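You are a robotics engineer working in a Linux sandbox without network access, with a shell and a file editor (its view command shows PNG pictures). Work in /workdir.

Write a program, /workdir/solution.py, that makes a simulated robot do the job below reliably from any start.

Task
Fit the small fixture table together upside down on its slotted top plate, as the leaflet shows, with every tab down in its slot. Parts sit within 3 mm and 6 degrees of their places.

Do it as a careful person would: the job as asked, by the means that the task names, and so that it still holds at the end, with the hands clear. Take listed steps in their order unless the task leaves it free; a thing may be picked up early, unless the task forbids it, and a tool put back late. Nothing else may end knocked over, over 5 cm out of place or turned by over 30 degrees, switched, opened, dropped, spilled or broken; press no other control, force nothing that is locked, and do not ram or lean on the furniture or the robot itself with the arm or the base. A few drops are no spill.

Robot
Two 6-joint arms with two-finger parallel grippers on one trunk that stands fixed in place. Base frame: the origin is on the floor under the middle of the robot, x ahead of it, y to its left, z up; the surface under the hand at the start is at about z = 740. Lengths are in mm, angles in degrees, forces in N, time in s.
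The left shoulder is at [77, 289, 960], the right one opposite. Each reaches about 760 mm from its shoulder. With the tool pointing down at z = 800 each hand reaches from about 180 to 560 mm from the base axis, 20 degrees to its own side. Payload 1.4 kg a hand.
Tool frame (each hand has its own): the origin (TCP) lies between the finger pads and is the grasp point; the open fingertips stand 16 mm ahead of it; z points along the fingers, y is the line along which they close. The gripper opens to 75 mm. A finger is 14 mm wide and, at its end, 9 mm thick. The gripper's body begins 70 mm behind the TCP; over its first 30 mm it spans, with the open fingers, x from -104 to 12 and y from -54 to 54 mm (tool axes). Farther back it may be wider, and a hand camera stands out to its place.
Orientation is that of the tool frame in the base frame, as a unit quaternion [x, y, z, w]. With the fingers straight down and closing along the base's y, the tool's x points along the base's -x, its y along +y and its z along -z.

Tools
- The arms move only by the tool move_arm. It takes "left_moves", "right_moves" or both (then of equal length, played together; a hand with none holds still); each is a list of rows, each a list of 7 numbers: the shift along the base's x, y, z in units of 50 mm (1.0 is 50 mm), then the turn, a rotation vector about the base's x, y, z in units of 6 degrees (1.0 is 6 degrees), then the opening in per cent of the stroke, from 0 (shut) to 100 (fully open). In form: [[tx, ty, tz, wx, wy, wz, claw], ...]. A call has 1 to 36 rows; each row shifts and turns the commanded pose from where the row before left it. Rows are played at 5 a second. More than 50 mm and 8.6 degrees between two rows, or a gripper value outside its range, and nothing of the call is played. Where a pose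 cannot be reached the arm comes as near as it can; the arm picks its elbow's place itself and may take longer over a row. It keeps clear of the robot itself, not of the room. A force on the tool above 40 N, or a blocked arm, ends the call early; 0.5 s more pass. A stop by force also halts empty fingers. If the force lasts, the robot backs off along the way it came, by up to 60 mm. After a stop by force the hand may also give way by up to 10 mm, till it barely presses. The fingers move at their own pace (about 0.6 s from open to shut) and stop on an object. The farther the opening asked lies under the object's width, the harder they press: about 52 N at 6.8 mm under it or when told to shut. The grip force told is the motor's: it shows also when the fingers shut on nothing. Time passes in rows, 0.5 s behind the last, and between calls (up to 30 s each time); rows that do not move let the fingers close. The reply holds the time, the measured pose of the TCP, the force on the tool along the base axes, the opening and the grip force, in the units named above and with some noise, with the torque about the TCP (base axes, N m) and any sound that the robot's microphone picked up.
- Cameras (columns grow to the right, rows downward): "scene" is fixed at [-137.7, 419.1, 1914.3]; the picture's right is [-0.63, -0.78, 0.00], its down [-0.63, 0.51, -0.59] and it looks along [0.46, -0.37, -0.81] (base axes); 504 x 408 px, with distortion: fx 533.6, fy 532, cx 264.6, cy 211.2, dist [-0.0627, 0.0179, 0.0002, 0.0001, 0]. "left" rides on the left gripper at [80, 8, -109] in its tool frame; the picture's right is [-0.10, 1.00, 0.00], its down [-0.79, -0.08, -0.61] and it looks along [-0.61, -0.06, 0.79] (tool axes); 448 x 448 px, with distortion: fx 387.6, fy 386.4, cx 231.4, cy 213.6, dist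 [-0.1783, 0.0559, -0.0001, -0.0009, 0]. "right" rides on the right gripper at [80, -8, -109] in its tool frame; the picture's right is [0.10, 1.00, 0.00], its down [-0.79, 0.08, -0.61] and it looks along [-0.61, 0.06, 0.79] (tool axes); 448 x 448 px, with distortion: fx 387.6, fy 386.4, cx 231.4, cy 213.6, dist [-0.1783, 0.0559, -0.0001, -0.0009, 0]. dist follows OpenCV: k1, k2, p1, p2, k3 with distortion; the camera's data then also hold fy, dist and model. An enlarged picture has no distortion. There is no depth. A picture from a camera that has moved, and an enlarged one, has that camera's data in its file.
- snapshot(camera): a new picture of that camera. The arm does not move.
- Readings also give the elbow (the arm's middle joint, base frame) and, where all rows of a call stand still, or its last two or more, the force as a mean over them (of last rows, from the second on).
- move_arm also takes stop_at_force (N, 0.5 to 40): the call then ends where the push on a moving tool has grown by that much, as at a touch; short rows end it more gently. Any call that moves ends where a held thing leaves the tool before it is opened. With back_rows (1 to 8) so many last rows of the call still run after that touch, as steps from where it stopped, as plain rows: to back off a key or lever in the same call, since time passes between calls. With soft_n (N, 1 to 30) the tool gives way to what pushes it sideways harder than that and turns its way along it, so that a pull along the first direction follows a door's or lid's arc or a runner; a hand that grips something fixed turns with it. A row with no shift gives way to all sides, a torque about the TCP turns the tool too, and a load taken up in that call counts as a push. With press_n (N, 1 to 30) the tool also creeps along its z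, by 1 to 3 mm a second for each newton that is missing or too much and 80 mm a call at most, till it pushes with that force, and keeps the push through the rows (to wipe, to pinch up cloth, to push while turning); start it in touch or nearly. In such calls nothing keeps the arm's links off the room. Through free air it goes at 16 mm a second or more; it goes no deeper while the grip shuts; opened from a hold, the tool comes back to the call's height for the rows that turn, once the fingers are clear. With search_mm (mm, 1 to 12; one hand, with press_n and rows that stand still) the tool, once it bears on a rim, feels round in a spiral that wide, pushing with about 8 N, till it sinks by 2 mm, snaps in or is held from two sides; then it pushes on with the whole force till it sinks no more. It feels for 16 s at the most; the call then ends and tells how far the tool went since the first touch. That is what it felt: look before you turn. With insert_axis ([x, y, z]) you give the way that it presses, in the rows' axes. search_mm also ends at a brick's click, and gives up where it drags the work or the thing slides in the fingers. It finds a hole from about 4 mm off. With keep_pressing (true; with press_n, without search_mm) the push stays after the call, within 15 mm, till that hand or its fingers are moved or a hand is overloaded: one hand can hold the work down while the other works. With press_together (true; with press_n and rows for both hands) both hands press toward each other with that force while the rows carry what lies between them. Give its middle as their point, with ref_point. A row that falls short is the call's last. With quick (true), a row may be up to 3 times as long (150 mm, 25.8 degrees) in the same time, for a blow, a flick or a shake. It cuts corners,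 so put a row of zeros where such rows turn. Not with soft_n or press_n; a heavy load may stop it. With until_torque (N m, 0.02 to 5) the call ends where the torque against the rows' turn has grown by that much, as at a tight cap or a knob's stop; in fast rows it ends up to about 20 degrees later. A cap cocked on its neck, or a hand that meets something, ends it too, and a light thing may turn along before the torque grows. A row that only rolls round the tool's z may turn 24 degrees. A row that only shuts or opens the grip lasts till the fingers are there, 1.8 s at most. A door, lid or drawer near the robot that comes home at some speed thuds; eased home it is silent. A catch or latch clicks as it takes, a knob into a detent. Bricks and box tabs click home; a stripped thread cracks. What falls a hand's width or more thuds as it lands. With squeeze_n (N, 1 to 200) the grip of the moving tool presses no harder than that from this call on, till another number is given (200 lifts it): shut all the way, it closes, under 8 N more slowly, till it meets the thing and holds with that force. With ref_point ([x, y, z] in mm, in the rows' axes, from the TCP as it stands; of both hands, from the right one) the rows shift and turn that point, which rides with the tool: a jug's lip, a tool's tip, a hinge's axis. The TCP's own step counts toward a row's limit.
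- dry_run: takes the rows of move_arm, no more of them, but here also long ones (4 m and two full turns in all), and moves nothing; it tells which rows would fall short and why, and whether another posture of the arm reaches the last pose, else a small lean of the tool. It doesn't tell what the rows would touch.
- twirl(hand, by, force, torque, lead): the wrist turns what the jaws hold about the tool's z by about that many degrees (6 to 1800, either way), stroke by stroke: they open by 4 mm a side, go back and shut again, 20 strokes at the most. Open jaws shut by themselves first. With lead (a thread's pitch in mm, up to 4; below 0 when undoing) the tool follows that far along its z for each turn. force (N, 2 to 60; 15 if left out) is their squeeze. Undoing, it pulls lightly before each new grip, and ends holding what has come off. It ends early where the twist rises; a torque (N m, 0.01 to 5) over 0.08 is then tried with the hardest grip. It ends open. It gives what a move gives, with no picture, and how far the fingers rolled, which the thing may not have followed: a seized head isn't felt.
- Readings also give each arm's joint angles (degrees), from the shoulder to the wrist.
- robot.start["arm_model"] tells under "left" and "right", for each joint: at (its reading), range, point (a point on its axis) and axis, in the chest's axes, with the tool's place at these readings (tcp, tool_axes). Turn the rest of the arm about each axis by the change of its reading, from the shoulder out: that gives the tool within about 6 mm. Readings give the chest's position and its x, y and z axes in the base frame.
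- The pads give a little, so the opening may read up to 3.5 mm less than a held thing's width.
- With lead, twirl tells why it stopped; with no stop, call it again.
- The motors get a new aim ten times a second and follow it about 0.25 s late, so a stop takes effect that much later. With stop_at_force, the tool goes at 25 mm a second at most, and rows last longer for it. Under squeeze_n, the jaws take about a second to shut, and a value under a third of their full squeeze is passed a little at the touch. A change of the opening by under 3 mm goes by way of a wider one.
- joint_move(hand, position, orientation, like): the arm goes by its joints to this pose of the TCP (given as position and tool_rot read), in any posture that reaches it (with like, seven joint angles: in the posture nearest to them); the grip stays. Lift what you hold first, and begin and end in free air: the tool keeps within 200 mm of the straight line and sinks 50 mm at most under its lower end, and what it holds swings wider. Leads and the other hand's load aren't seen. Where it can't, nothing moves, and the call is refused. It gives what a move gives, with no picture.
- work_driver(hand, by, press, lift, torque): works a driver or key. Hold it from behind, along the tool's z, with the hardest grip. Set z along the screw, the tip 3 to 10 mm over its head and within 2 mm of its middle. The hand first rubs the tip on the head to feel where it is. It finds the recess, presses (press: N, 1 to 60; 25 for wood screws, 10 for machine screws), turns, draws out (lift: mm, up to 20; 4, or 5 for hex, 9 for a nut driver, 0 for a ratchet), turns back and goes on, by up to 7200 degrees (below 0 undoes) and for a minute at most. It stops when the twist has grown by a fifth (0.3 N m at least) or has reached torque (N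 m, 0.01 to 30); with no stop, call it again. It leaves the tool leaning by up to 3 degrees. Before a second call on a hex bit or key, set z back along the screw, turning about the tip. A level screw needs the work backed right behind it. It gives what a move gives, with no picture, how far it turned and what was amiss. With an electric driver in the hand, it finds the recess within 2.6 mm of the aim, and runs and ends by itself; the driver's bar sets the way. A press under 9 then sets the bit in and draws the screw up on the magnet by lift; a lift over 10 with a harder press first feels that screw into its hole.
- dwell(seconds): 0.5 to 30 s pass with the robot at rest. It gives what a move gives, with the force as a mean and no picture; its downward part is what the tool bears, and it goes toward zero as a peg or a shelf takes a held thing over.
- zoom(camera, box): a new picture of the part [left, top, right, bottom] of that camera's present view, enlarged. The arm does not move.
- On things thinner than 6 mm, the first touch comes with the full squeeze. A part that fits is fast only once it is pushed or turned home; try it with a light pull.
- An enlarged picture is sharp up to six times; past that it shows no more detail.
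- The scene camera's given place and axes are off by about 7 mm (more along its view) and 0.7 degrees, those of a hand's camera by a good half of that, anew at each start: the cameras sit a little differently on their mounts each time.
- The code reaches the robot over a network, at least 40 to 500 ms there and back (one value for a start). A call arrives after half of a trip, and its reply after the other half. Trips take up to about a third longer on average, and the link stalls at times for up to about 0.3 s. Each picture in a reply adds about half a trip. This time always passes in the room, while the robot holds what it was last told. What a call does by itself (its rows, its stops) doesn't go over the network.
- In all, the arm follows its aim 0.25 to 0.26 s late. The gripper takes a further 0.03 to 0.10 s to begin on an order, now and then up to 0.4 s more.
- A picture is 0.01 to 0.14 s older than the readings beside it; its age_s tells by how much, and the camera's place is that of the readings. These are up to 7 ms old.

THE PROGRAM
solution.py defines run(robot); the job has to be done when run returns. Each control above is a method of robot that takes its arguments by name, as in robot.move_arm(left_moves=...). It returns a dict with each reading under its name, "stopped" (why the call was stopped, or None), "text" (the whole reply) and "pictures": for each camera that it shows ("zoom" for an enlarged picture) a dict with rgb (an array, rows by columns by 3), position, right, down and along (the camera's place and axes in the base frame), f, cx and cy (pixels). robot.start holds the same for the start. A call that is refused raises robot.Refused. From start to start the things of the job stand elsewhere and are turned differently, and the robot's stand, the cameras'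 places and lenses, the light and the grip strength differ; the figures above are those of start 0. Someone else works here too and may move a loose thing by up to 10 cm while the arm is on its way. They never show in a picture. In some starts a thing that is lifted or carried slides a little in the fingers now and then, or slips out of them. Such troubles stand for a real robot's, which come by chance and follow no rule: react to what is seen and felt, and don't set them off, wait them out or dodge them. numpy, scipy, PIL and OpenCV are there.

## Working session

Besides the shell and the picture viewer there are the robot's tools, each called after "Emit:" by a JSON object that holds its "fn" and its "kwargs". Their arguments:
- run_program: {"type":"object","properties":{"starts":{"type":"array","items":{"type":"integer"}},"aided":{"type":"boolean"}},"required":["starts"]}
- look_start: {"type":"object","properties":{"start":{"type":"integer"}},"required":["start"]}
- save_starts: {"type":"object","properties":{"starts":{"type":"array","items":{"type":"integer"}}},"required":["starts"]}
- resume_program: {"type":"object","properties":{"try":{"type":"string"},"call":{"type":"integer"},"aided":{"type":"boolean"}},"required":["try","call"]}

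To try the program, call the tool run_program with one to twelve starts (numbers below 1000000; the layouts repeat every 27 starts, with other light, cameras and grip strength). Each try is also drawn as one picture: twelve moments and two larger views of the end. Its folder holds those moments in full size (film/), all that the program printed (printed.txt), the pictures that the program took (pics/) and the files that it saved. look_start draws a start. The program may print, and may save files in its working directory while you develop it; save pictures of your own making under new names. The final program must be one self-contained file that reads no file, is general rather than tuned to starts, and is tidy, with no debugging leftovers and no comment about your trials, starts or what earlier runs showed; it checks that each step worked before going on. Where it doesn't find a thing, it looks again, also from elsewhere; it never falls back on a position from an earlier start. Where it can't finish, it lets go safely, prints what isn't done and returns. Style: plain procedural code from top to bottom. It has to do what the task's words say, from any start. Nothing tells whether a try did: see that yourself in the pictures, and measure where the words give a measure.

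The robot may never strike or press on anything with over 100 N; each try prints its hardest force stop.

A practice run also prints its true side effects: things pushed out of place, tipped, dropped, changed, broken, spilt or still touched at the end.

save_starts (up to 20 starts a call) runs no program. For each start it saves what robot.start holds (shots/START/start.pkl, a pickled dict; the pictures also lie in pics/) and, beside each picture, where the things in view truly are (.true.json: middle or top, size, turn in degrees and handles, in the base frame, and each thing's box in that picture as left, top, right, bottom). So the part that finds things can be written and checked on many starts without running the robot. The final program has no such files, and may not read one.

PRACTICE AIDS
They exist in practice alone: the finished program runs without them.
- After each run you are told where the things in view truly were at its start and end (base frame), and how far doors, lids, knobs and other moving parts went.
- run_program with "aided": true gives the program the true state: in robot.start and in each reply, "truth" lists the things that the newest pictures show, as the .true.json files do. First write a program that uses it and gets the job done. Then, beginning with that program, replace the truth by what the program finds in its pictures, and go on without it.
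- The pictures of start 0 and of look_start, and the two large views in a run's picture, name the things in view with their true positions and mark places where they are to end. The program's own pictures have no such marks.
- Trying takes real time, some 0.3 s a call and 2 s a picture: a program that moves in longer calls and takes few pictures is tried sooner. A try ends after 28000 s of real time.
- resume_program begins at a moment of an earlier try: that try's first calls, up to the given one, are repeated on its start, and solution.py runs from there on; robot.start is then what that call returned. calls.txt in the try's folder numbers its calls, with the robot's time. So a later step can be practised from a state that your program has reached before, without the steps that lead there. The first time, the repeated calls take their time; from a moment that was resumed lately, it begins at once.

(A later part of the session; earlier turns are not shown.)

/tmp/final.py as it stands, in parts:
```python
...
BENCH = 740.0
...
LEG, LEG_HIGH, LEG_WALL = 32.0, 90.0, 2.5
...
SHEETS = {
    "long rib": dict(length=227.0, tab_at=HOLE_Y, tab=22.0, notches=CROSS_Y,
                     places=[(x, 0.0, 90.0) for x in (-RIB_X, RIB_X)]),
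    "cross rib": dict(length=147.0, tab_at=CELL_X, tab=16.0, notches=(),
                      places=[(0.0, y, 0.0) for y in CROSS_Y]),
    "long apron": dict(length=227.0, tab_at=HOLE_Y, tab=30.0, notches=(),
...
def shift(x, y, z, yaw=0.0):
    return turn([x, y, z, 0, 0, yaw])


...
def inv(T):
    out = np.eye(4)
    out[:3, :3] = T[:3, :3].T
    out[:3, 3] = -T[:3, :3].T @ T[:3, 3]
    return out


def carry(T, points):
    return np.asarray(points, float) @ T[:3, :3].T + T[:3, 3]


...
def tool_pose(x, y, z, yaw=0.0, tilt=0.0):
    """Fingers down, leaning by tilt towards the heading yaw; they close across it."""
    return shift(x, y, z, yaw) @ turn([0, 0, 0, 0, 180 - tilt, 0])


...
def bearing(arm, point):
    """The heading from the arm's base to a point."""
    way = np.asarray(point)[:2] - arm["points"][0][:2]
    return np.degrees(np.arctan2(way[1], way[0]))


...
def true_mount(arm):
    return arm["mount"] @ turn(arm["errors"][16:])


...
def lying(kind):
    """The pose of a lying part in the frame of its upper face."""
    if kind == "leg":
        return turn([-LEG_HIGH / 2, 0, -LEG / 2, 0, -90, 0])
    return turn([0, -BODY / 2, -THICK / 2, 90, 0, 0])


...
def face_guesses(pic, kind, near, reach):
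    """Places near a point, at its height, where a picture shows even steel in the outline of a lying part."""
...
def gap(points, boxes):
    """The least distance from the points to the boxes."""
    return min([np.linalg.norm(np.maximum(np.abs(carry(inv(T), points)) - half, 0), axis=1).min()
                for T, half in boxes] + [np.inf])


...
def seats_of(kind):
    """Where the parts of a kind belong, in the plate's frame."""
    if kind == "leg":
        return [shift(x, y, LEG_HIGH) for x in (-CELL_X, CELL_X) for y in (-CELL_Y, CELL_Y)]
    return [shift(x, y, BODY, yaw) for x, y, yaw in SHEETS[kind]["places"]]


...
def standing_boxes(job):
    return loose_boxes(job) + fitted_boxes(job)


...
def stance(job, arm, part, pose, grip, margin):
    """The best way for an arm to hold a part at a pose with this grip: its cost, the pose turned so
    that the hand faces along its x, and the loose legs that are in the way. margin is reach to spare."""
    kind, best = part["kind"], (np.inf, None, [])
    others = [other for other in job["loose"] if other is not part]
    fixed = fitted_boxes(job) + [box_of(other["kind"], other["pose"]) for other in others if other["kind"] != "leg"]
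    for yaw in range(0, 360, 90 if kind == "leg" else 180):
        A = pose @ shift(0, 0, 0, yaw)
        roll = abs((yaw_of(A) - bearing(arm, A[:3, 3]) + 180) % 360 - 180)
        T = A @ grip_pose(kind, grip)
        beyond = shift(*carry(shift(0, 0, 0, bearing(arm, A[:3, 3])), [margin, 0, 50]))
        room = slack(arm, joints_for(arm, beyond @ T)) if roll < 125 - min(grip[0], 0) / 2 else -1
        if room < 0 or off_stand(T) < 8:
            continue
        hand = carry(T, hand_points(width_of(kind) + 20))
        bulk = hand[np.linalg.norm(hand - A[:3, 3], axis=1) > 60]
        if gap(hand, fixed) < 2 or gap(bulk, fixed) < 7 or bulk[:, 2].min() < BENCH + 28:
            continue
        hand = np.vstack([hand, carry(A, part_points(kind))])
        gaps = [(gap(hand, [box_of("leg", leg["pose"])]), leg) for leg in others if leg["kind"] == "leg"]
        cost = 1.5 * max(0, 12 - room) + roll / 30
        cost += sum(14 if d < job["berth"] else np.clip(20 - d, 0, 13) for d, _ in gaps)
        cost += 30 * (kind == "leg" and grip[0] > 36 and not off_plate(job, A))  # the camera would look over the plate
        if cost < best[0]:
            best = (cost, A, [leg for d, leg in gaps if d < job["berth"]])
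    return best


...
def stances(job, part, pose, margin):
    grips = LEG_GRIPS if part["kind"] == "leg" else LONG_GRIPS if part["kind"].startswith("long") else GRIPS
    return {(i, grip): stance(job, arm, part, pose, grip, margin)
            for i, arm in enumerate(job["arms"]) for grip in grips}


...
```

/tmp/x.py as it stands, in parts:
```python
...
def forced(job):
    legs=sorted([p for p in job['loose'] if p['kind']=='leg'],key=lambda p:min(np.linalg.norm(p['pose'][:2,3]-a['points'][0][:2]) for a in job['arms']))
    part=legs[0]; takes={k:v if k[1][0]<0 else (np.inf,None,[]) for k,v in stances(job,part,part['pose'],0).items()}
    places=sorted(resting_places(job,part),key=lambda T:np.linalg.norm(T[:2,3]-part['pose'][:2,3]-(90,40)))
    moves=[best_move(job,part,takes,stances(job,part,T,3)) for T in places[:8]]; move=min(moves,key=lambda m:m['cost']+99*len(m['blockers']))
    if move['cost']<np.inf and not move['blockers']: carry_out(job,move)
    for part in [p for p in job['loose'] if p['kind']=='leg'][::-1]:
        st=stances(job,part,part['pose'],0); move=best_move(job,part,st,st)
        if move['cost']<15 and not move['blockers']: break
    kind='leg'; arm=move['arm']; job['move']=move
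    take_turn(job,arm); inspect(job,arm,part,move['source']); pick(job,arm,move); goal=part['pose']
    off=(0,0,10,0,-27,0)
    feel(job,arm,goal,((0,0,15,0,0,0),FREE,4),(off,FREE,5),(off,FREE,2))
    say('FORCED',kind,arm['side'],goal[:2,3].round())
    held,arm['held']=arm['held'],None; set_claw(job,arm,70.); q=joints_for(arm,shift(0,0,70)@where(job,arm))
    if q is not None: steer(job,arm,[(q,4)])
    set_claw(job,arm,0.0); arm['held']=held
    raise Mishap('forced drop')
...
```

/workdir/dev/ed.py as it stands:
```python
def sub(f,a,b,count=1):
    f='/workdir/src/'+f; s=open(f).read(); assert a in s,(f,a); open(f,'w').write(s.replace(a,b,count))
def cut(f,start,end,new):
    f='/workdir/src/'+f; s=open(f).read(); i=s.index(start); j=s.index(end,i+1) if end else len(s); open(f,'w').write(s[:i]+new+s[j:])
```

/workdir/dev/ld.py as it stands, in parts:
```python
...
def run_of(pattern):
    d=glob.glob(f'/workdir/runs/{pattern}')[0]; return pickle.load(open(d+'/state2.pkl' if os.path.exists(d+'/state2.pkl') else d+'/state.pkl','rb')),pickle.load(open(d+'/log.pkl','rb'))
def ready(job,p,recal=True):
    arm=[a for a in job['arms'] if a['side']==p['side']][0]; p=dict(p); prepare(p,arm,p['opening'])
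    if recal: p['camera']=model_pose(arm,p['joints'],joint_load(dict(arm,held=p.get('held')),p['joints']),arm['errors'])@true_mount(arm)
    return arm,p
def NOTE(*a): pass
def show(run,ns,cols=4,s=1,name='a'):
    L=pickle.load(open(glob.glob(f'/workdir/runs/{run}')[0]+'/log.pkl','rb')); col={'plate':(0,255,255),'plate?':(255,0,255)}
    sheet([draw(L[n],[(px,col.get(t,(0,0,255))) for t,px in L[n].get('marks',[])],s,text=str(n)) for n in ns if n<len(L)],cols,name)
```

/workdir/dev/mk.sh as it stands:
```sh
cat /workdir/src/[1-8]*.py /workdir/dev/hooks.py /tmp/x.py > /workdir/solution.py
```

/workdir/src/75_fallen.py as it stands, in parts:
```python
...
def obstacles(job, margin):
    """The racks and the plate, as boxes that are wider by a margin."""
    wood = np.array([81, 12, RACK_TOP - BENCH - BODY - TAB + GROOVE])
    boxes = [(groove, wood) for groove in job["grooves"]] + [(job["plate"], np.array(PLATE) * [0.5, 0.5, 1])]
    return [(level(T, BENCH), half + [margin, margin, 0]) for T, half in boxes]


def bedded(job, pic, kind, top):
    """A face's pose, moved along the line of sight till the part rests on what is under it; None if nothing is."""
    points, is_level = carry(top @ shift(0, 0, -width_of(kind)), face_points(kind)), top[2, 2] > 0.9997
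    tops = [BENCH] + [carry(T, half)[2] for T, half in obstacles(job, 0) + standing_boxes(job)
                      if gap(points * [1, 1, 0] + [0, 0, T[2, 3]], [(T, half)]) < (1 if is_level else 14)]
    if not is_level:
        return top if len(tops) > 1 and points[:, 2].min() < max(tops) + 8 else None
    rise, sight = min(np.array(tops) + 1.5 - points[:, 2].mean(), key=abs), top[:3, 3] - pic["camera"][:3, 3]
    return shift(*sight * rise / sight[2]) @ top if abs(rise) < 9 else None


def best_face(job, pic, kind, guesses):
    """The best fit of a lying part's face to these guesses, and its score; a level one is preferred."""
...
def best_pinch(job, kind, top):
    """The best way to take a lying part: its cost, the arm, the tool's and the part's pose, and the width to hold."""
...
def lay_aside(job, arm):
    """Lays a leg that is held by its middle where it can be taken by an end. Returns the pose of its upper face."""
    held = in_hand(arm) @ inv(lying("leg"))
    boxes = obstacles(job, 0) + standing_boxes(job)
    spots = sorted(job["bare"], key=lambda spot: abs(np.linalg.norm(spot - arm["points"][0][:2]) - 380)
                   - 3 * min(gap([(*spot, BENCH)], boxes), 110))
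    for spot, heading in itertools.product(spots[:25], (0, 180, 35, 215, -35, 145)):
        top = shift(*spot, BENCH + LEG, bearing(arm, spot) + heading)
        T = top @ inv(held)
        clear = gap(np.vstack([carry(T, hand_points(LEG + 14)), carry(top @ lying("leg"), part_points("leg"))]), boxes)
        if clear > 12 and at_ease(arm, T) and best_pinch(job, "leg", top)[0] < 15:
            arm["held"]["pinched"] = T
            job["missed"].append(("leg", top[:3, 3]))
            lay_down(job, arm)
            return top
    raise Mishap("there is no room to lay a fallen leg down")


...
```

Emit:
{"fn": "run_program", "kwargs": {"starts": [268,275,272]}}

```text
start 268: the program ran to its end; ended at 200 s after 91 calls; force stops 0; side effects: none; picture: runs/063_start268/film.png
truly, at the start (base frame, mm): long rib middle [404.0, 307.0, 767.0], turned 0.0 degrees; long rib middle [404.0, 261.0, 767.0], turned 0.0 degrees; cross rib middle [444.0, -125.0, 767.0], turned 0.0 degrees; cross rib middle [444.0, -165.0, 767.0], turned 0.0 degrees; cross rib middle [444.0, -205.0, 767.0], turned 0.0 degrees; cross rib middle [444.0, -245.0, 767.0], turned 0.0 degrees; long apron middle [404.0, 399.0, 767.0], turned 0.0 degrees; long apron middle [404.0, 353.0, 767.0], turned 0.0 degrees; short apron middle [444.0, -285.0, 767.0], turned 0.0 degrees; short apron middle [444.0, -325.0, 767.0], turned 0.0 degrees; square leg middle [256.0, -339.0, 785.0], turned 34.0 degrees; square leg middle [224.0, 45.0, 785.0], turned -15.0 degrees; square leg middle [323.0, -115.0, 785.0], turned 132.0 degrees; square leg middle [231.0, -251.0, 785.0], turned -97.0 degrees; slotted top plate middle [389.0, 60.0, 743.0], turned -90.0 degrees; leaflet middle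 [725.0, -58.0, 873.0], turned -81.0 degrees
truly, at the end (base frame, mm): long rib middle [404.0, 307.0, 767.0], turned 0.0 degrees; long rib middle [404.0, 261.0, 767.0], turned 0.0 degrees; cross rib middle [444.0, -125.0, 767.0], turned 0.0 degrees; cross rib middle [444.0, -165.0, 767.0], turned 0.0 degrees; cross rib middle [444.0, -205.0, 767.0], turned 0.0 degrees; cross rib middle [444.0, -245.0, 767.0], turned 0.0 degrees; long apron middle [404.0, 399.0, 767.0], turned 0.0 degrees; long apron middle [404.0, 353.0, 767.0], turned 0.0 degrees; short apron middle [444.0, -285.0, 767.0], turned 0.0 degrees; short apron middle [444.0, -325.0, 767.0], turned 0.0 degrees; square leg middle [256.0, -339.0, 785.0], turned 34.0 degrees; square leg middle [224.0, 45.0, 785.0], turned -15.0 degrees; square leg middle [323.0, -115.0, 785.0], turned 132.0 degrees; square leg middle [319.0, -257.0, 785.0], turned -90.0 degrees; drive roll middle [309.0, -575.0, 746.0], turned -90.0 degrees; pressure arm middle [396.0, -600.0, 754.0], turned -86.0 degrees
190 s: forced drop
lacking []

start 275: the program ran to its end; ended at 205 s after 95 calls; force stops 0; side effects: none; picture: runs/063_start275/film.png
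truly, at the start (base frame, mm): long rib middle [404.0, 357.0, 767.0], turned 0.0 degrees; long rib middle [404.0, 311.0, 767.0], turned 0.0 degrees; cross rib middle [444.0, -75.0, 767.0], turned 0.0 degrees; cross rib middle [444.0, -115.0, 767.0], turned 0.0 degrees; cross rib middle [444.0, -155.0, 767.0], turned 0.0 degrees; cross rib middle [444.0, -195.0, 767.0], turned 0.0 degrees; long apron middle [404.0, 449.0, 767.0], turned 0.0 degrees; long apron middle [404.0, 403.0, 767.0], turned 0.0 degrees; short apron middle [444.0, -235.0, 767.0], turned 0.0 degrees; short apron middle [444.0, -275.0, 767.0], turned 0.0 degrees; square leg middle [245.0, -306.0, 785.0], turned 52.0 degrees; square leg middle [552.0, 99.0, 785.0], turned -91.0 degrees; square leg middle [360.0, -425.0, 785.0], turned 119.0 degrees; square leg middle [239.0, -73.0, 785.0], turned 59.0 degrees; slotted top plate middle [389.0, 110.0, 743.0], turned -90.0 degrees; drive roll middle [309.0, -525.0, 746.0], turned -90.0 degrees
truly, at the end (base frame, mm): long rib middle [404.0, 357.0, 767.0], turned 0.0 degrees; long rib middle [404.0, 311.0, 767.0], turned 0.0 degrees; cross rib middle [444.0, -75.0, 767.0], turned 0.0 degrees; cross rib middle [444.0, -115.0, 767.0], turned 0.0 degrees; cross rib middle [444.0, -155.0, 767.0], turned 0.0 degrees; cross rib middle [444.0, -195.0, 767.0], turned 0.0 degrees; long apron middle [404.0, 449.0, 767.0], turned 0.0 degrees; long apron middle [404.0, 403.0, 767.0], turned 0.0 degrees; short apron middle [444.0, -235.0, 767.0], turned 0.0 degrees; short apron middle [444.0, -275.0, 767.0], turned 0.0 degrees; square leg middle [315.0, -283.0, 785.0], turned 94.0 degrees; square leg middle [552.0, 99.0, 785.0], turned -91.0 degrees;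 square leg middle [360.0, -425.0, 785.0], turned 119.0 degrees; square leg middle [239.0, -73.0, 785.0], turned 59.0 degrees; drive roll middle [309.0, -525.0, 746.0], turned -90.0 degrees; pressure arm middle [396.0, -550.0, 754.0], turned -86.0 degrees
195 s: forced drop
lacking []

start 272: the program ran to its end; ended at 204 s after 93 calls; force stops 0; side effects: none; picture: runs/063_start272/film.png
truly, at the start (base frame, mm): long rib middle [404.0, 307.0, 767.0], turned 0.0 degrees; long rib middle [404.0, 261.0, 767.0], turned 0.0 degrees; cross rib middle [444.0, -125.0, 767.0], turned 0.0 degrees; cross rib middle [444.0, -165.0, 767.0], turned 0.0 degrees; cross rib middle [444.0, -205.0, 767.0], turned 0.0 degrees; cross rib middle [444.0, -245.0, 767.0], turned 0.0 degrees; long apron middle [404.0, 399.0, 767.0], turned 0.0 degrees; long apron middle [404.0, 353.0, 767.0], turned 0.0 degrees; short apron middle [444.0, -285.0, 767.0], turned 0.0 degrees; short apron middle [444.0, -325.0, 767.0], turned 0.0 degrees; square leg middle [350.0, -407.0, 785.0], turned -42.0 degrees; square leg middle [296.0, -135.0, 785.0], turned -79.0 degrees; square leg middle [243.0, -203.0, 785.0], turned -157.0 degrees; square leg middle [320.0, -349.0, 785.0], turned 165.0 degrees; drive roll middle [309.0, -575.0, 746.0], turned -90.0 degrees; pressure arm middle [396.0, -600.0, 754.0], turned -86.0 degrees
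truly, at the end (base frame, mm): long rib middle [404.0, 307.0, 767.0], turned 0.0 degrees; long rib middle [404.0, 261.0, 767.0], turned 0.0 degrees; cross rib middle [444.0, -125.0, 767.0], turned 0.0 degrees; cross rib middle [444.0, -165.0, 767.0], turned 0.0 degrees; cross rib middle [444.0, -205.0, 767.0], turned 0.0 degrees; cross rib middle [444.0, -245.0, 767.0], turned 0.0 degrees; long apron middle [404.0, 399.0, 767.0], turned 0.0 degrees; long apron middle [404.0, 353.0, 767.0], turned 0.0 degrees; short apron middle [444.0, -285.0, 767.0], turned 0.0 degrees; short apron middle [444.0, -325.0, 767.0], turned 0.0 degrees; square leg middle [350.0, -407.0, 785.0], turned -42.0 degrees; square leg middle [296.0, -135.0, 785.0], turned -79.0 degrees; square leg middle [320.0, -256.0, 785.0], turned -91.0 degrees; square leg middle [320.0, -349.0, 785.0], turned 165.0 degrees; drive roll middle [309.0, -575.0, 746.0], turned -90.0 degrees; pressure arm middle [396.0, -600.0, 754.0], turned -86.0 degrees
194 s: forced drop
lacking []
```

```bash
cd /workdir; grep -h "MOVE\|held" runs/063*/log.txt | cut -c1-130 | head -12; sed -i 's/off=(0,0,10,0,-27,0)/off=(-45,0,22,0,52,0)/; s/feel(job,arm,goal,((0,0,15,0,0,0),FREE,4),(off,FREE,5)/feel(job,arm,goal,((0,0,25,0,0,0),FREE,4),(off,FREE,10)/' dev/x_leg.py; cp dev/x_leg.py /tmp/x.py; sh dev/mk.sh
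```

```text
 120.6 MOVE  leg right (-8, 0.0) [ 229.3 -249.4] [ 318. -256.]  
 156.9 held #30 0.81 [ 0.5 -0.   0.6  0.  -0.1  0. ]
 162.3 held #31 0.80 [ 0.5 -0.   0.6  0.  -0.2 -0. ]
 181.6 held #34 0.75 [ 1.  -0.1  0.4 -0.  -0.6 -0.1]
 140.3 MOVE  leg right (-8, 0.0) [ 239.9 -201. ] [ 318. -256.]  
 158.4 held #31 0.60 [ 1.9  0.4 -2.  -0.  -0.  -0.2]
 165.8 held #32 0.71 [ 0.7  0.7  0.4 -0.  -0.4  0.1]
 185.4 held #35 0.68 [ 0.9  0.2  0.8 -0.  -0.5 -0.1]
 144.5 MOVE  leg right (-8, 0.0) [ 226.3 -320.1] [ 294. -304.]  
 161.8 held #32 0.83 [-0.5  0.8  1.  -0.1 -0.2  0.1]
 167.9 held #33 0.84 [-0.3  0.7  0.8 -0.1 -0.2  0.2]
 187.6 held #36 0.80 [ 0.5  0.5  1.3 -0.1 -0.1 -0. ]
```

Emit:
{"fn": "run_program", "kwargs": {"starts": [268,275,270]}}

```text
start 268: the program ran to its end; ended at 289 s after 125 calls; force stops 0; side effects: none; picture: runs/064_start268/film.png
truly, at the start (base frame, mm): long rib middle [404.0, 307.0, 767.0], turned 0.0 degrees; long rib middle [404.0, 261.0, 767.0], turned 0.0 degrees; cross rib middle [444.0, -125.0, 767.0], turned 0.0 degrees; cross rib middle [444.0, -165.0, 767.0], turned 0.0 degrees; cross rib middle [444.0, -205.0, 767.0], turned 0.0 degrees; cross rib middle [444.0, -245.0, 767.0], turned 0.0 degrees; long apron middle [404.0, 399.0, 767.0], turned 0.0 degrees; long apron middle [404.0, 353.0, 767.0], turned 0.0 degrees; short apron middle [444.0, -285.0, 767.0], turned 0.0 degrees; short apron middle [444.0, -325.0, 767.0], turned 0.0 degrees; square leg middle [256.0, -339.0, 785.0], turned 34.0 degrees; square leg middle [224.0, 45.0, 785.0], turned -15.0 degrees; square leg middle [323.0, -115.0, 785.0], turned 132.0 degrees; square leg middle [231.0, -251.0, 785.0], turned -97.0 degrees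; slotted top plate middle [389.0, 60.0, 743.0], turned -90.0 degrees; leaflet middle [725.0, -58.0, 873.0], turned -81.0 degrees
truly, at the end (base frame, mm): long rib middle [404.0, 307.0, 767.0], turned 0.0 degrees; long rib middle [404.0, 261.0, 767.0], turned 0.0 degrees; cross rib middle [444.0, -125.0, 767.0], turned 0.0 degrees; cross rib middle [444.0, -165.0, 767.0], turned 0.0 degrees; cross rib middle [444.0, -205.0, 767.0], turned 0.0 degrees; cross rib middle [444.0, -245.0, 767.0], turned 0.0 degrees; long apron middle [404.0, 399.0, 767.0], turned 0.0 degrees; long apron middle [404.0, 353.0, 767.0], turned 0.0 degrees; short apron middle [444.0, -285.0, 767.0], turned 0.0 degrees; short apron middle [444.0, -325.0, 767.0], turned 0.0 degrees; square leg middle [256.0, -339.0, 785.0], turned 34.0 degrees; square leg middle [224.0, 45.0, 785.0], turned -15.0 degrees; square leg middle [323.0, -115.0, 785.0], turned 132.0 degrees; square leg middle [291.0, -496.0, 785.0], turned 151.0 degrees; drive roll middle [309.0, -575.0, 746.0], turned -90.0 degrees; pressure arm middle [396.0, -601.0, 754.0], turned -86.0 degrees
193 s: forced drop
203 s: a leg is not where it was
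lacking []

start 275: the program ran to its end; ended at 378 s after 156 calls; force stops 0; side effects: none; picture: runs/064_start275/film.png
truly, at the start (base frame, mm): long rib middle [404.0, 357.0, 767.0], turned 0.0 degrees; long rib middle [404.0, 311.0, 767.0], turned 0.0 degrees; cross rib middle [444.0, -75.0, 767.0], turned 0.0 degrees; cross rib middle [444.0, -115.0, 767.0], turned 0.0 degrees; cross rib middle [444.0, -155.0, 767.0], turned 0.0 degrees; cross rib middle [444.0, -195.0, 767.0], turned 0.0 degrees; long apron middle [404.0, 449.0, 767.0], turned 0.0 degrees; long apron middle [404.0, 403.0, 767.0], turned 0.0 degrees; short apron middle [444.0, -235.0, 767.0], turned 0.0 degrees; short apron middle [444.0, -275.0, 767.0], turned 0.0 degrees; square leg middle [245.0, -306.0, 785.0], turned 52.0 degrees; square leg middle [552.0, 99.0, 785.0], turned -91.0 degrees; square leg middle [360.0, -425.0, 785.0], turned 119.0 degrees; square leg middle [239.0, -73.0, 785.0], turned 59.0 degrees; slotted top plate middle [389.0, 110.0, 743.0], turned -90.0 degrees; drive roll middle [309.0, -525.0, 746.0], turned -90.0 degrees
truly, at the end (base frame, mm): long rib middle [404.0, 357.0, 767.0], turned 0.0 degrees; long rib middle [404.0, 311.0, 767.0], turned 0.0 degrees; cross rib middle [444.0, -75.0, 767.0], turned 0.0 degrees; cross rib middle [444.0, -115.0, 767.0], turned 0.0 degrees; cross rib middle [444.0, -155.0, 767.0], turned 0.0 degrees; cross rib middle [444.0, -195.0, 767.0], turned 0.0 degrees; long apron middle [404.0, 449.0, 767.0], turned 0.0 degrees; long apron middle [404.0, 403.0, 767.0], turned 0.0 degrees; short apron middle [444.0, -235.0, 767.0], turned 0.0 degrees; short apron middle [450.0, -275.0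, 767.0], turned 0.0 degrees; square leg middle [261.0, -576.0, 762.0], turned 67.0 degrees; square leg middle [552.0, 99.0, 785.0], turned -91.0 degrees; square leg middle [360.0, -425.0, 785.0], turned 119.0 degrees; square leg middle [239.0, -73.0, 785.0], turned 59.0 degrees; drive roll middle [309.0, -525.0, 746.0], turned -90.0 degrees; pressure arm middle [396.0, -550.0, 754.0], turned -86.0 degrees
194 s: forced drop
205 s: a leg is not where it was
260 s: a fallen leg can't be made out
lacking ['leg']

start 270: the program ran to its end; ended at 214 s after 91 calls; force stops 0; side effects: none; picture: runs/064_start270/film.png
truly, at the start (base frame, mm): long rib middle [504.0, 257.0, 767.0], turned 0.0 degrees; long rib middle [504.0, 211.0, 767.0], turned 0.0 degrees; cross rib middle [544.0, -175.0, 767.0], turned 0.0 degrees; cross rib middle [544.0, -215.0, 767.0], turned 0.0 degrees; cross rib middle [544.0, -255.0, 767.0], turned 0.0 degrees; cross rib middle [544.0, -295.0, 767.0], turned 0.0 degrees; long apron middle [504.0, 349.0, 767.0], turned 0.0 degrees; long apron middle [504.0, 303.0, 767.0], turned 0.0 degrees; short apron middle [544.0, -335.0, 767.0], turned 0.0 degrees; short apron middle [544.0, -375.0, 767.0], turned 0.0 degrees; square leg middle [456.0, -459.0, 785.0], turned -9.0 degrees; square leg middle [593.0, -492.0, 785.0], turned 80.0 degrees; square leg middle [372.0, -153.0, 785.0], turned 42.0 degrees; square leg middle [423.0, -282.0, 785.0], turned -150.0 degrees; drive roll middle [409.0, -625.0, 746.0], turned -90.0 degrees; drive roll middle [409.0, -705.0, 746.0], turned -90.0 degrees
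truly, at the end (base frame, mm): long rib middle [504.0, 257.0, 767.0], turned 0.0 degrees; long rib middle [504.0, 211.0, 767.0], turned 0.0 degrees; cross rib middle [544.0, -175.0, 767.0], turned 0.0 degrees; cross rib middle [544.0, -215.0, 767.0], turned 0.0 degrees; cross rib middle [544.0, -255.0, 767.0], turned 0.0 degrees; cross rib middle [544.0, -295.0, 767.0], turned 0.0 degrees; long apron middle [504.0, 349.0, 767.0], turned 0.0 degrees; long apron middle [504.0, 303.0, 767.0], turned 0.0 degrees; short apron middle [544.0, -335.0, 767.0], turned 0.0 degrees; short apron middle [544.0, -375.0, 767.0], turned 0.0 degrees; square leg middle [456.0, -459.0, 785.0], turned -9.0 degrees; square leg middle [593.0, -492.0, 785.0], turned 80.0 degrees; square leg middle [344.0, -100.0, 756.0], turned 91.0 degrees; square leg middle [423.0, -282.0, 785.0], turned -150.0 degrees; drive roll middle [409.0, -625.0, 746.0], turned -90.0 degrees; drive roll middle [409.0, -705.0, 746.0], turned -90.0 degrees
206 s: the right arm was stopped: out of reach
lacking ['leg']
```

```bash
cd /workdir; for s in 268 275 270; do echo == $s; sed -n '/FORCED\|SHORT/,$p' runs/064_start$s/log.txt | grep -v "plate" | cut -c1-150 | head -24; done; python3 -c "
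exec(open('dev/ld.py').read())
L=run_of('064_start275')[1]; print(len(L)); show('064_start275',list(range(39,54)),5,0.62)"
```

```text
== 268
FORCED leg right [ 318. -254.]
 193.0 MISHAP  forced drop
 196.6 SHORT  (row 2: joint 4 at its end (1 is at the shoulder); short by 8.0 mm and 0.0 degrees)
 2 [ 6.6 45.1 82.2 87.8 85.7  1. ]
 202.7 MISHAP  a leg is not where it was
 210.2 fallen #38 0.83 [ 320.  -253.   773.5    0.     0.     1.1]
 218.6 lying #39 0.96 [ 318.1 -255.   781.1    0.2    3.     0.5]
 230.2 pinch  0 [ 0.1  0.1 -0.  -0.2 -0.1  0.1]
 231.4 pinched  [-0.3  0.3 -0.4 -0.2 -0.   0.1] 30.7
ASIDE [ 366. -520.  772.] -35.71787482705268
 249.6 lying #40 0.90 [ 374.7 -524.7  773.5   -0.    -0.   -35.7]
 260.6 pinch  0 [-0.1  0.1  0.9 -0.2 -0.1  0. ]
 262.2 pinched  [-0.7 -0.8  0.8 -0.3 -0.1 -0.1] 31.4
 279.3   feel  [0. 0. 0. 0. 0. 0.] -> [-0.  -0.6  5.9 -0.3  0.3  0.1]
DONE [('leg', array([ 319., -113.])), ('leg', array([219.,  47.])), ('leg', array([ 255., -337.])), ('leg', array([ 294., -496.]))]
== 275
FORCED leg right [ 296. -303.]
 194.2 MISHAP  forced drop
 198.8 SHORT  (row 8: joint 4 at its end (1 is at the shoulder); short by 5.0 mm and 0.0 degrees)
 8 [ 2.9 34.6 87.  83.5 88.5 -0.3]
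 204.7 MISHAP  a leg is not where it was
 211.4 fallen #39 0.96 [ 299.9 -301.4  773.5    0.     0.    -0.3]
 217.2 lying #40 0.95 [ 296.1 -303.1  781.4    0.4    2.6    0. ]
 228.5 pinch  0 [-0.5  0.1 -0.2  0.1  0.3  0.3]
 229.7 pinched  [-0.7 -0.1 -0.6 -0.   0.2  0.1] 31.0
ASIDE [ 222. -592.  772.] -25.995366043070113
 248.2 lying #41 0.44 [ 225.  -595.1  773.5   -0.     0.   154.3]
 253.1 lying #42 0.43 [ 234.3 -595.9  773.5   -0.    -0.   157.3]
 259.6 lying #43 0.42 [ 222.6 -597.1  773.5   -0.    -0.   -28. ]
 259.6 MISHAP  a fallen leg can't be made out
 268.1 fallen #44 0.46 [ 222.8 -596.1  773.5   -0.     0.   150.8]
 273.9 fallen #45 0.00 [ 224.9 -597.6  775.     0.     0.   148. ]
 280.5 fallen #46 0.51 [ 222.4 -595.9  773.5   -0.     0.   153.2]
 289.9 fallen #47 0.26 [ 120.  -525.5  773.5   -0.    -0.    86.7]
 298.8 fallen #48 0.00 [ 223.3 -597.5  775.     0.     0.   152. ]
 309.2 fallen #49 0.09 [ 155.3 -286.   773.5    0.    -0.    86.6]
 316.6 fallen #50 0.00 [ 150.2 -274.6  775.     0.     0.    84. ]
 322.3 fallen #51 0.00 [ 457.1 -244.3  775.     0.     0.     8. ]
 327.6 fallen #52 0.06 [ 402.2 -178.3  773.5    0.     0.   168.1]
 333.0 fallen #53 0.09 [ 154.5 -304.7  773.5   -0.     0.    86.5]
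== 270
FORCED leg right [ 343. -111.]
 203.8 SHORT  (row 1: joint 4 at its end (1 is at the shoulder); short by 17.0 mm and 0.0 degrees) 4 [25.9 64.  60.7 86.2 76.5 22.8]
 204.9 SHORT  (row 1: joint 4 at its end (1 is at the shoulder); short by 9.0 mm and 0.0 degrees)
 3 [25.8 63.2 61.2 87.6 76.1 22.8]
 206.1 SHORT  (row 1: joint 4 at its end (1 is at the shoulder); short by 9.0 mm and 0.0 degrees)
 2 [26.  61.2 62.7 87.7 76.2 22.9]
 206.1 MISHAP  the right arm was stopped: out of reach
 208.8 SHORT  (row 2: joint 4 at its end (1 is at the shoulder); short by 7.0 mm and 0.0 degrees)
 2 [25.9 60.  63.7 87.8 76.1 22.8]
DONE [('leg', array([ 427., -296.])), ('leg', array([ 455., -473.])), ('leg', array([ 590., -511.]))]
61
```

View /workdir/view/a.png

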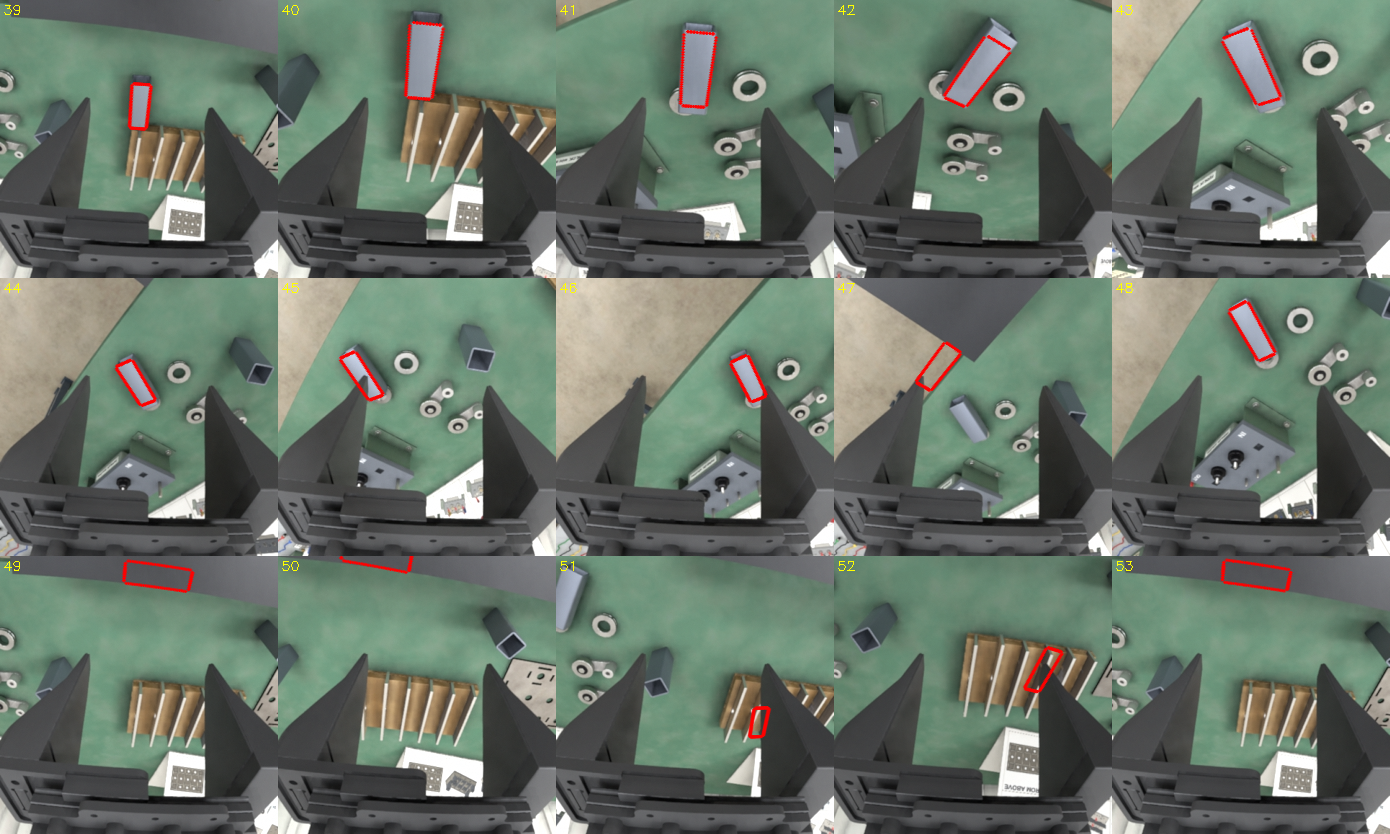

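```bash
cd /workdir; cat > /tmp/e8.py <<'EOF'
exec(open('dev/ed.py').read())
F='75_fallen.py'
sub(F,'''        return top if len(tops) > 1 and points[:, 2].min() < max(tops) + 8 else None
''','''        propped = len(tops) > 1 or kind == "leg" and points[:, 2].min() > BENCH - 8
        return top if propped and points[:, 2].min() < max(tops) + 8 else None
''')
cut(F,'''    spots = sorted(job["bare"], key=lambda spot: abs(''','''        T = top @ inv(held)
''','''    spots = sorted(job["bare"], key=lambda spot: abs(np.linalg.norm(spot - arm["points"][0][:2]) - 380)
                   + np.linalg.norm(spot - job["plate"][:2, 3]) / 4 - 3 * min(gap([(*spot, BENCH)], boxes), 90))
    for spot, heading in itertools.product(spots, (0, 180, 35, 215, -35, 145)):
        top = shift(*spot, BENCH + LEG, bearing(arm, spot) + heading)
        ends = carry(top, [(-32, 0, 0), (32, 0, 0)])[:, None, :2]
        if np.linalg.norm(ends - job["bare"], axis=2).min(1).max() > 18:
            continue
''')
EOF
python3 /tmp/e8.py; sed -n '/^def lay_aside/,/^def stand_up/p' src/75_fallen.py
cat > /tmp/t.py <<'EOF'
exec(open('dev/ld.py').read())
job,L=run_of('064_start275')
for n in (41,42,43,44,46,47,48,49,50,52):
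    arm,p=ready(job,L[n],False); place=(225,-595) if n<49 else (300,-300)
    gs=[g for z in BENCH+32+np.array([3,21,43]) for g in face_guesses(p,'leg',np.r_[place,z],170)]
    top,sc=best_face(job,p,'leg',gs); print(n,'%.2f'%sc,top[:3,3].round(),top[:3,2].round(2),best_pinch(job,'leg',top)[0],flush=True)
EOF
cat > /tmp/t2.py <<'EOF'
exec(open('dev/ld.py').read())
def lay_down(job,arm): pass
for run in ('064_start275','064_start268','064_start270','060_start263','060_start265','060_start256','060_start264'):
    job,L=run_of(run); job['missed']=[]; out=[]
    job['fitted']=[dict(kind=k,seat=s) for k in SHEETS for s in seats_of(k)]; job['loose']=[p for p in job['loose'] if p['kind']=='leg']
    for arm in job['arms']:
        for tilt in (5,35):
            top=shift(400,0,772,0); T=top@tool_pose(0.3*tilt-8,0,-9,0,tilt); arm['held']=dict(kind='leg',seen=inv(T@true_mount(arm))@top@lying('leg')); t=time.time()
            try: out.append('%s %.0fs'%(lay_aside(job,arm)[:2,3].round(),time.time()-t))
            except Mishap: out.append('none %.0fs'%(time.time()-t))
        arm['held']=None
    print(run,len(job['bare']),job['plate'][:2,3].round(),out,flush=True)
EOF
timeout 150 python3 /tmp/t2.py > /tmp/t2.log 2>&1 & python3 /tmp/t.py; wait; cat /tmp/t2.log
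```

```text
def lay_aside(job, arm):
    """Lays a leg that is held by its middle where it can be taken by an end. Returns the pose of its upper face."""
    held = in_hand(arm) @ inv(lying("leg"))
    boxes = obstacles(job, 0) + standing_boxes(job)
    spots = sorted(job["bare"], key=lambda spot: abs(np.linalg.norm(spot - arm["points"][0][:2]) - 380)
                   + np.linalg.norm(spot - job["plate"][:2, 3]) / 4 - 3 * min(gap([(*spot, BENCH)], boxes), 90))
    for spot, heading in itertools.product(spots, (0, 180, 35, 215, -35, 145)):
        top = shift(*spot, BENCH + LEG, bearing(arm, spot) + heading)
        ends = carry(top, [(-32, 0, 0), (32, 0, 0)])[:, None, :2]
        if np.linalg.norm(ends - job["bare"], axis=2).min(1).max() > 18:
            continue
        T = top @ inv(held)
        clear = gap(np.vstack([carry(T, hand_points(LEG + 14)), carry(top @ lying("leg"), part_points("leg"))]), boxes)
        if clear > 12 and at_ease(arm, T) and best_pinch(job, "leg", top)[0] < 15:
            arm["held"]["pinched"] = T
            job["missed"].append(("leg", top[:3, 3]))
            lay_down(job, arm)
            return top
    raise Mishap("there is no room to lay a fallen leg down")


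def stand_up(job, arm):
41 0.93 [ 223. -594.  781.] [-0.15  0.09  0.98] 26.0
42 0.93 [ 222. -594.  782.] [-0.12  0.14  0.98] 26.0
43 0.92 [ 224. -596.  779.] [-0.22  0.06  0.97] 26.0
44 0.90 [ 222. -592.  784.] [-0.14 -0.01  0.99] 26.0
46 0.86 [ 221. -592.  787.] [-0.23  0.09  0.97] 26.0
47 0.26 [ 120. -525.  773.] [-0. -0.  1.] inf
48 0.95 [ 221. -595.  778.] [-0.26  0.04  0.97] 26.0
49 0.09 [ 155. -280.  773.] [-0. -0.  1.] inf
50 0.00 [ 150. -275.  775.] [0. 0. 1.] inf
52 0.06 [ 402. -178.  773.] [0. 0. 1.] inf
064_start275 318 [397.  89.] ['[246.  56.] 1s', '[246.   8.] 1s', '[246.  32.] 1s', '[ 438. -400.] 1s']
064_start268 324 [385.  63.] ['[558. 224.] 2s', '[558. 200.] 2s', '[ 414. -448.] 2s', '[ 414. -448.] 2s']
064_start270 211 [501.  -5.] ['[342.  56.] 1s', '[342.  56.] 1s', '[342. -40.] 1s', '[342. -40.] 1s']
060_start263 306 [426.  65.] ['[ 270. -112.] 1s', '[ 270. -112.] 1s', '[ 414. -424.] 1s', '[ 414. -424.] 1s']
060_start265 245 [484. 108.] ['[318. 104.] 1s', '[318. 104.] 1s', '[ 366. -112.] 1s', '[ 366. -112.] 1s']
060_start256 258 [455. 146.] ['[294. -16.] 1s', '[294. -16.] 1s', '[294. -16.] 1s', '[294. -16.] 1s']
060_start264 258 [436.   6.] ['[270. -16.] 1s', '[270. -16.] 1s', '[270.   8.] 1s', '[270.   8.] 1s']
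```

```bash
cd /workdir; cat > /tmp/e9.py <<'EOF'
exec(open('dev/ed.py').read())
sub('50_plan.py','''[margin, 0, 50]))''','''[margin, 0, 50 + margin * (kind == "leg")]))''')
sub('75_fallen.py','''                   + np.linalg.norm(spot - job["plate"][:2, 3]) / 4 - 3 * min(gap([(*spot, BENCH)], boxes), 90))
''','''                   + np.linalg.norm(spot - middle) / 4 + 2 * max(0, spot[0] - middle[0])
                   - 3 * min(gap([(*spot, BENCH)], boxes), 90))
''')
sub('75_fallen.py','''    boxes = obstacles(job, 0) + standing_boxes(job)
    spots =''','''    boxes, middle = obstacles(job, 0) + standing_boxes(job), job["plate"][:2, 3]
    spots =''')
EOF
python3 /tmp/e9.py
cat > /tmp/t.py <<'EOF'
exec(open('dev/ld.py').read())
job,L=run_of('064_start270'); job['loose']=[]
for x in (389,489):
  for y in (10,110,160):
    job['plate']=shift(x,y,746,0); out=[]
    for k,seat in enumerate(seats_of('leg')):
        job['fitted']=[dict(kind=k,seat=s) for k in SHEETS for s in seats_of(k)]+[dict(kind='leg',seat=s) for i,s in enumerate(seats_of('leg')) if i!=k and (k<2 or i>=2)]
        st=stances(job,dict(kind='leg'),job['plate']@seat,10); out.append(''.join('%s%d '%('LR'[i],g[0]) for (i,g),v in st.items() if v[0]<20))
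    print(x,y,' | '.join(out),flush=True)
EOF
timeout 100 python3 /tmp/t2.py 2>&1 | head -2 & python3 /tmp/t.py; wait; python3 dev/final.py solution.py | grep -v shadow; python3 -m py_compile solution.py && echo ok; grep -c "NOTE\|pickle\|truth" solution.py; sed -n '/^def fit_held/,/^def holds/p;/^def set_down/,/^def obstacles/p' solution.py; cp -r src old/src_065; cp solution.py old/final_065.py
```

```text
389 10 L5 L12 L20 L28 L35 R5 R12 R20 R28 R35 R-8 R-20  | L5 L12 L20 L28 L35 L-8 L-20 R12 R20 R28 R35 R-8 R-20  | L28 L35 R5 R12 R20 R28 R35 R-8 R-20  | L5 L12 L20 L28 L35 L-8 L-20 R35 
389 110 L5 L12 L20 L28 L35 L-8 R5 R12 R20 R28 R35 R-8  | L5 L12 L20 L28 L35 L-8 L-20 R35  | L5 L12 L20 L28 L35 R12 R20 R28 R35  | L5 L12 L20 L28 L35 L-8 L-20 
389 160 L5 L12 L20 L28 L35 L-8 L-20 R5 R12 R20 R28 R35 R-20  | L5 L12 L20 L28 L35 L-8 L-20  | L5 L12 L20 L28 L35 L-8 L-20 R28 R35  | L5 L12 L20 L28 L35 L-8 L-20 
064_start275 318 [397.  89.] ['[246.  56.] 1s', '[246.   8.] 1s', '[246.  32.] 1s', '[246. 104.] 2s']
064_start268 324 [385.  63.] ['[ 246. -160.] 2s', '[246. 128.] 2s', '[ 390. -424.] 1s', '[ 390. -424.] 1s']
489 10 L28 L35 R5 R12 R20 R28 R35 R-8 R-20  | L5 L12 L20 L28 L35 L-8 L-20 R28 R35  | R20 R28 R35 R-20  | L20 L28 L35 L-20 
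489 110 L5 L12 L20 L28 L35 R5 R12 R20 R28 R35  | L5 L12 L20 L28 L35 L-8 L-20  | L35 R35  | L12 L20 L28 L35 L-8 L-20 
489 160 L5 L12 L20 L28 L35 L-8 L-20 R20 R28 R35  | L5 L12 L20 L28 L35 L-8 L-20  | L28 L35 L-20  | L5 L12 L20 L28 L35 L-8 L-20 
unused top: {'run'}
2272 lines
ok
0
def fit_held(pic, kind, prior):
    """The share of a held part's edges that a picture shows near this pose before the camera, and their pose."""
    pic, model = dict(pic, hidden=np.arange(448)[:, None] + np.zeros(448) > 345), held_model(kind)
    if kind == "leg":
        spans, spread = [span(1, 0.5), span(1, 0.5), span(5, 0.5), [0], [0], [0]], [1.2, 0.7, 5, 0.2, 0.5, 0.3]
    else:
        spans, spread = [[0], span(1.5, 0.25), [0], [0], [0], span(0.5, 0.25)], [0.1, 0.7, 0.1, 0.1, 0.1, 0.2]
    seen, share, _, _ = refine(pic, search(pic, prior, model, spans), model, prior, spread, (3, 2, 2))
    return share, seen


def see_held(arm, pic, least):
    """Corrects where the held part sits before the camera, if a picture shows this share of its edges."""
    held = arm["held"]
    share, seen = fit_held(pic, held["kind"], held["taken"])
    best = share
    if held["kind"] == "leg":  # it may have slid down, and then turned between the fingertips
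        tips = carry(inv(true_mount(arm) @ held["taken"]), [-3, 0, 10])
        for slide, pitch in itertools.product((8, 15, 22), (0, -5, 5, -10, 10, -16, 16)):
            doubt = 0.06 + abs(pitch) / 200
            if best < 0.85 - doubt:
                prior = held["taken"] @ turn([*tips, 0, pitch, 0]) @ shift(*(-tips - [0, 0, slide]))
                fit = fit_held(pic, "leg", prior)
                if fit[0] - doubt > best:
                    best, (share, seen) = fit[0] - doubt, fit
    if share > least:
        held["seen"] = seen
    held["shares"].append(share)


def has_swung(arm):
    """Whether a held leg no longer shows as it did when it was taken, as when it has swung round in the fingers."""
    shares = arm["held"]["shares"]
    return arm["held"]["kind"] == "leg" and shares[-1] < min(0.45, 0.6 * shares[0])


def holds(job, arm, width):
def set_down(job, arm, goal):
    """Stands the held part on the bench or in a groove of a rack."""
    kind, above = arm["held"]["kind"], (0, 0, 48, 0, 0, 0)
    if kind == "leg":
        travel(job, arm, tool_for(arm, goal, (0, 0, 28, 0, 0, 0)))
        if arm["held"]["move"]:
            see_held(arm, look(job, arm), 0.5)
        feel(job, arm, goal, ((0, 0, 12, 0, 0, 0), FREE, 2), (HOME, (0, 0, -2.5), 5))
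        return
    travel(job, arm, tool_for(arm, goal, above))
    for attempt in range(4):
        if slide_in(job, arm, goal, attempt, GROOVE) > GROOVE / 2:
            return
        lift_out(job, arm, goal, above)
    job["grooves"] = [groove for groove in job["grooves"] if abs(carry(inv(groove), goal[:3, 3])[1]) > 15]
    raise Mishap(f"a {kind} does not go into a groove")


# ---------------------------------------------------------------- picking up what has fallen
def obstacles(job, margin):
```

```bash
cd /workdir; cmp solution.py old/final_065.py && echo same; wc solution.py; python3 -c "import ast;ast.parse(open('solution.py').read());print('ok')"
```

```text
same
  2272  15728 111959 solution.py
ok
```

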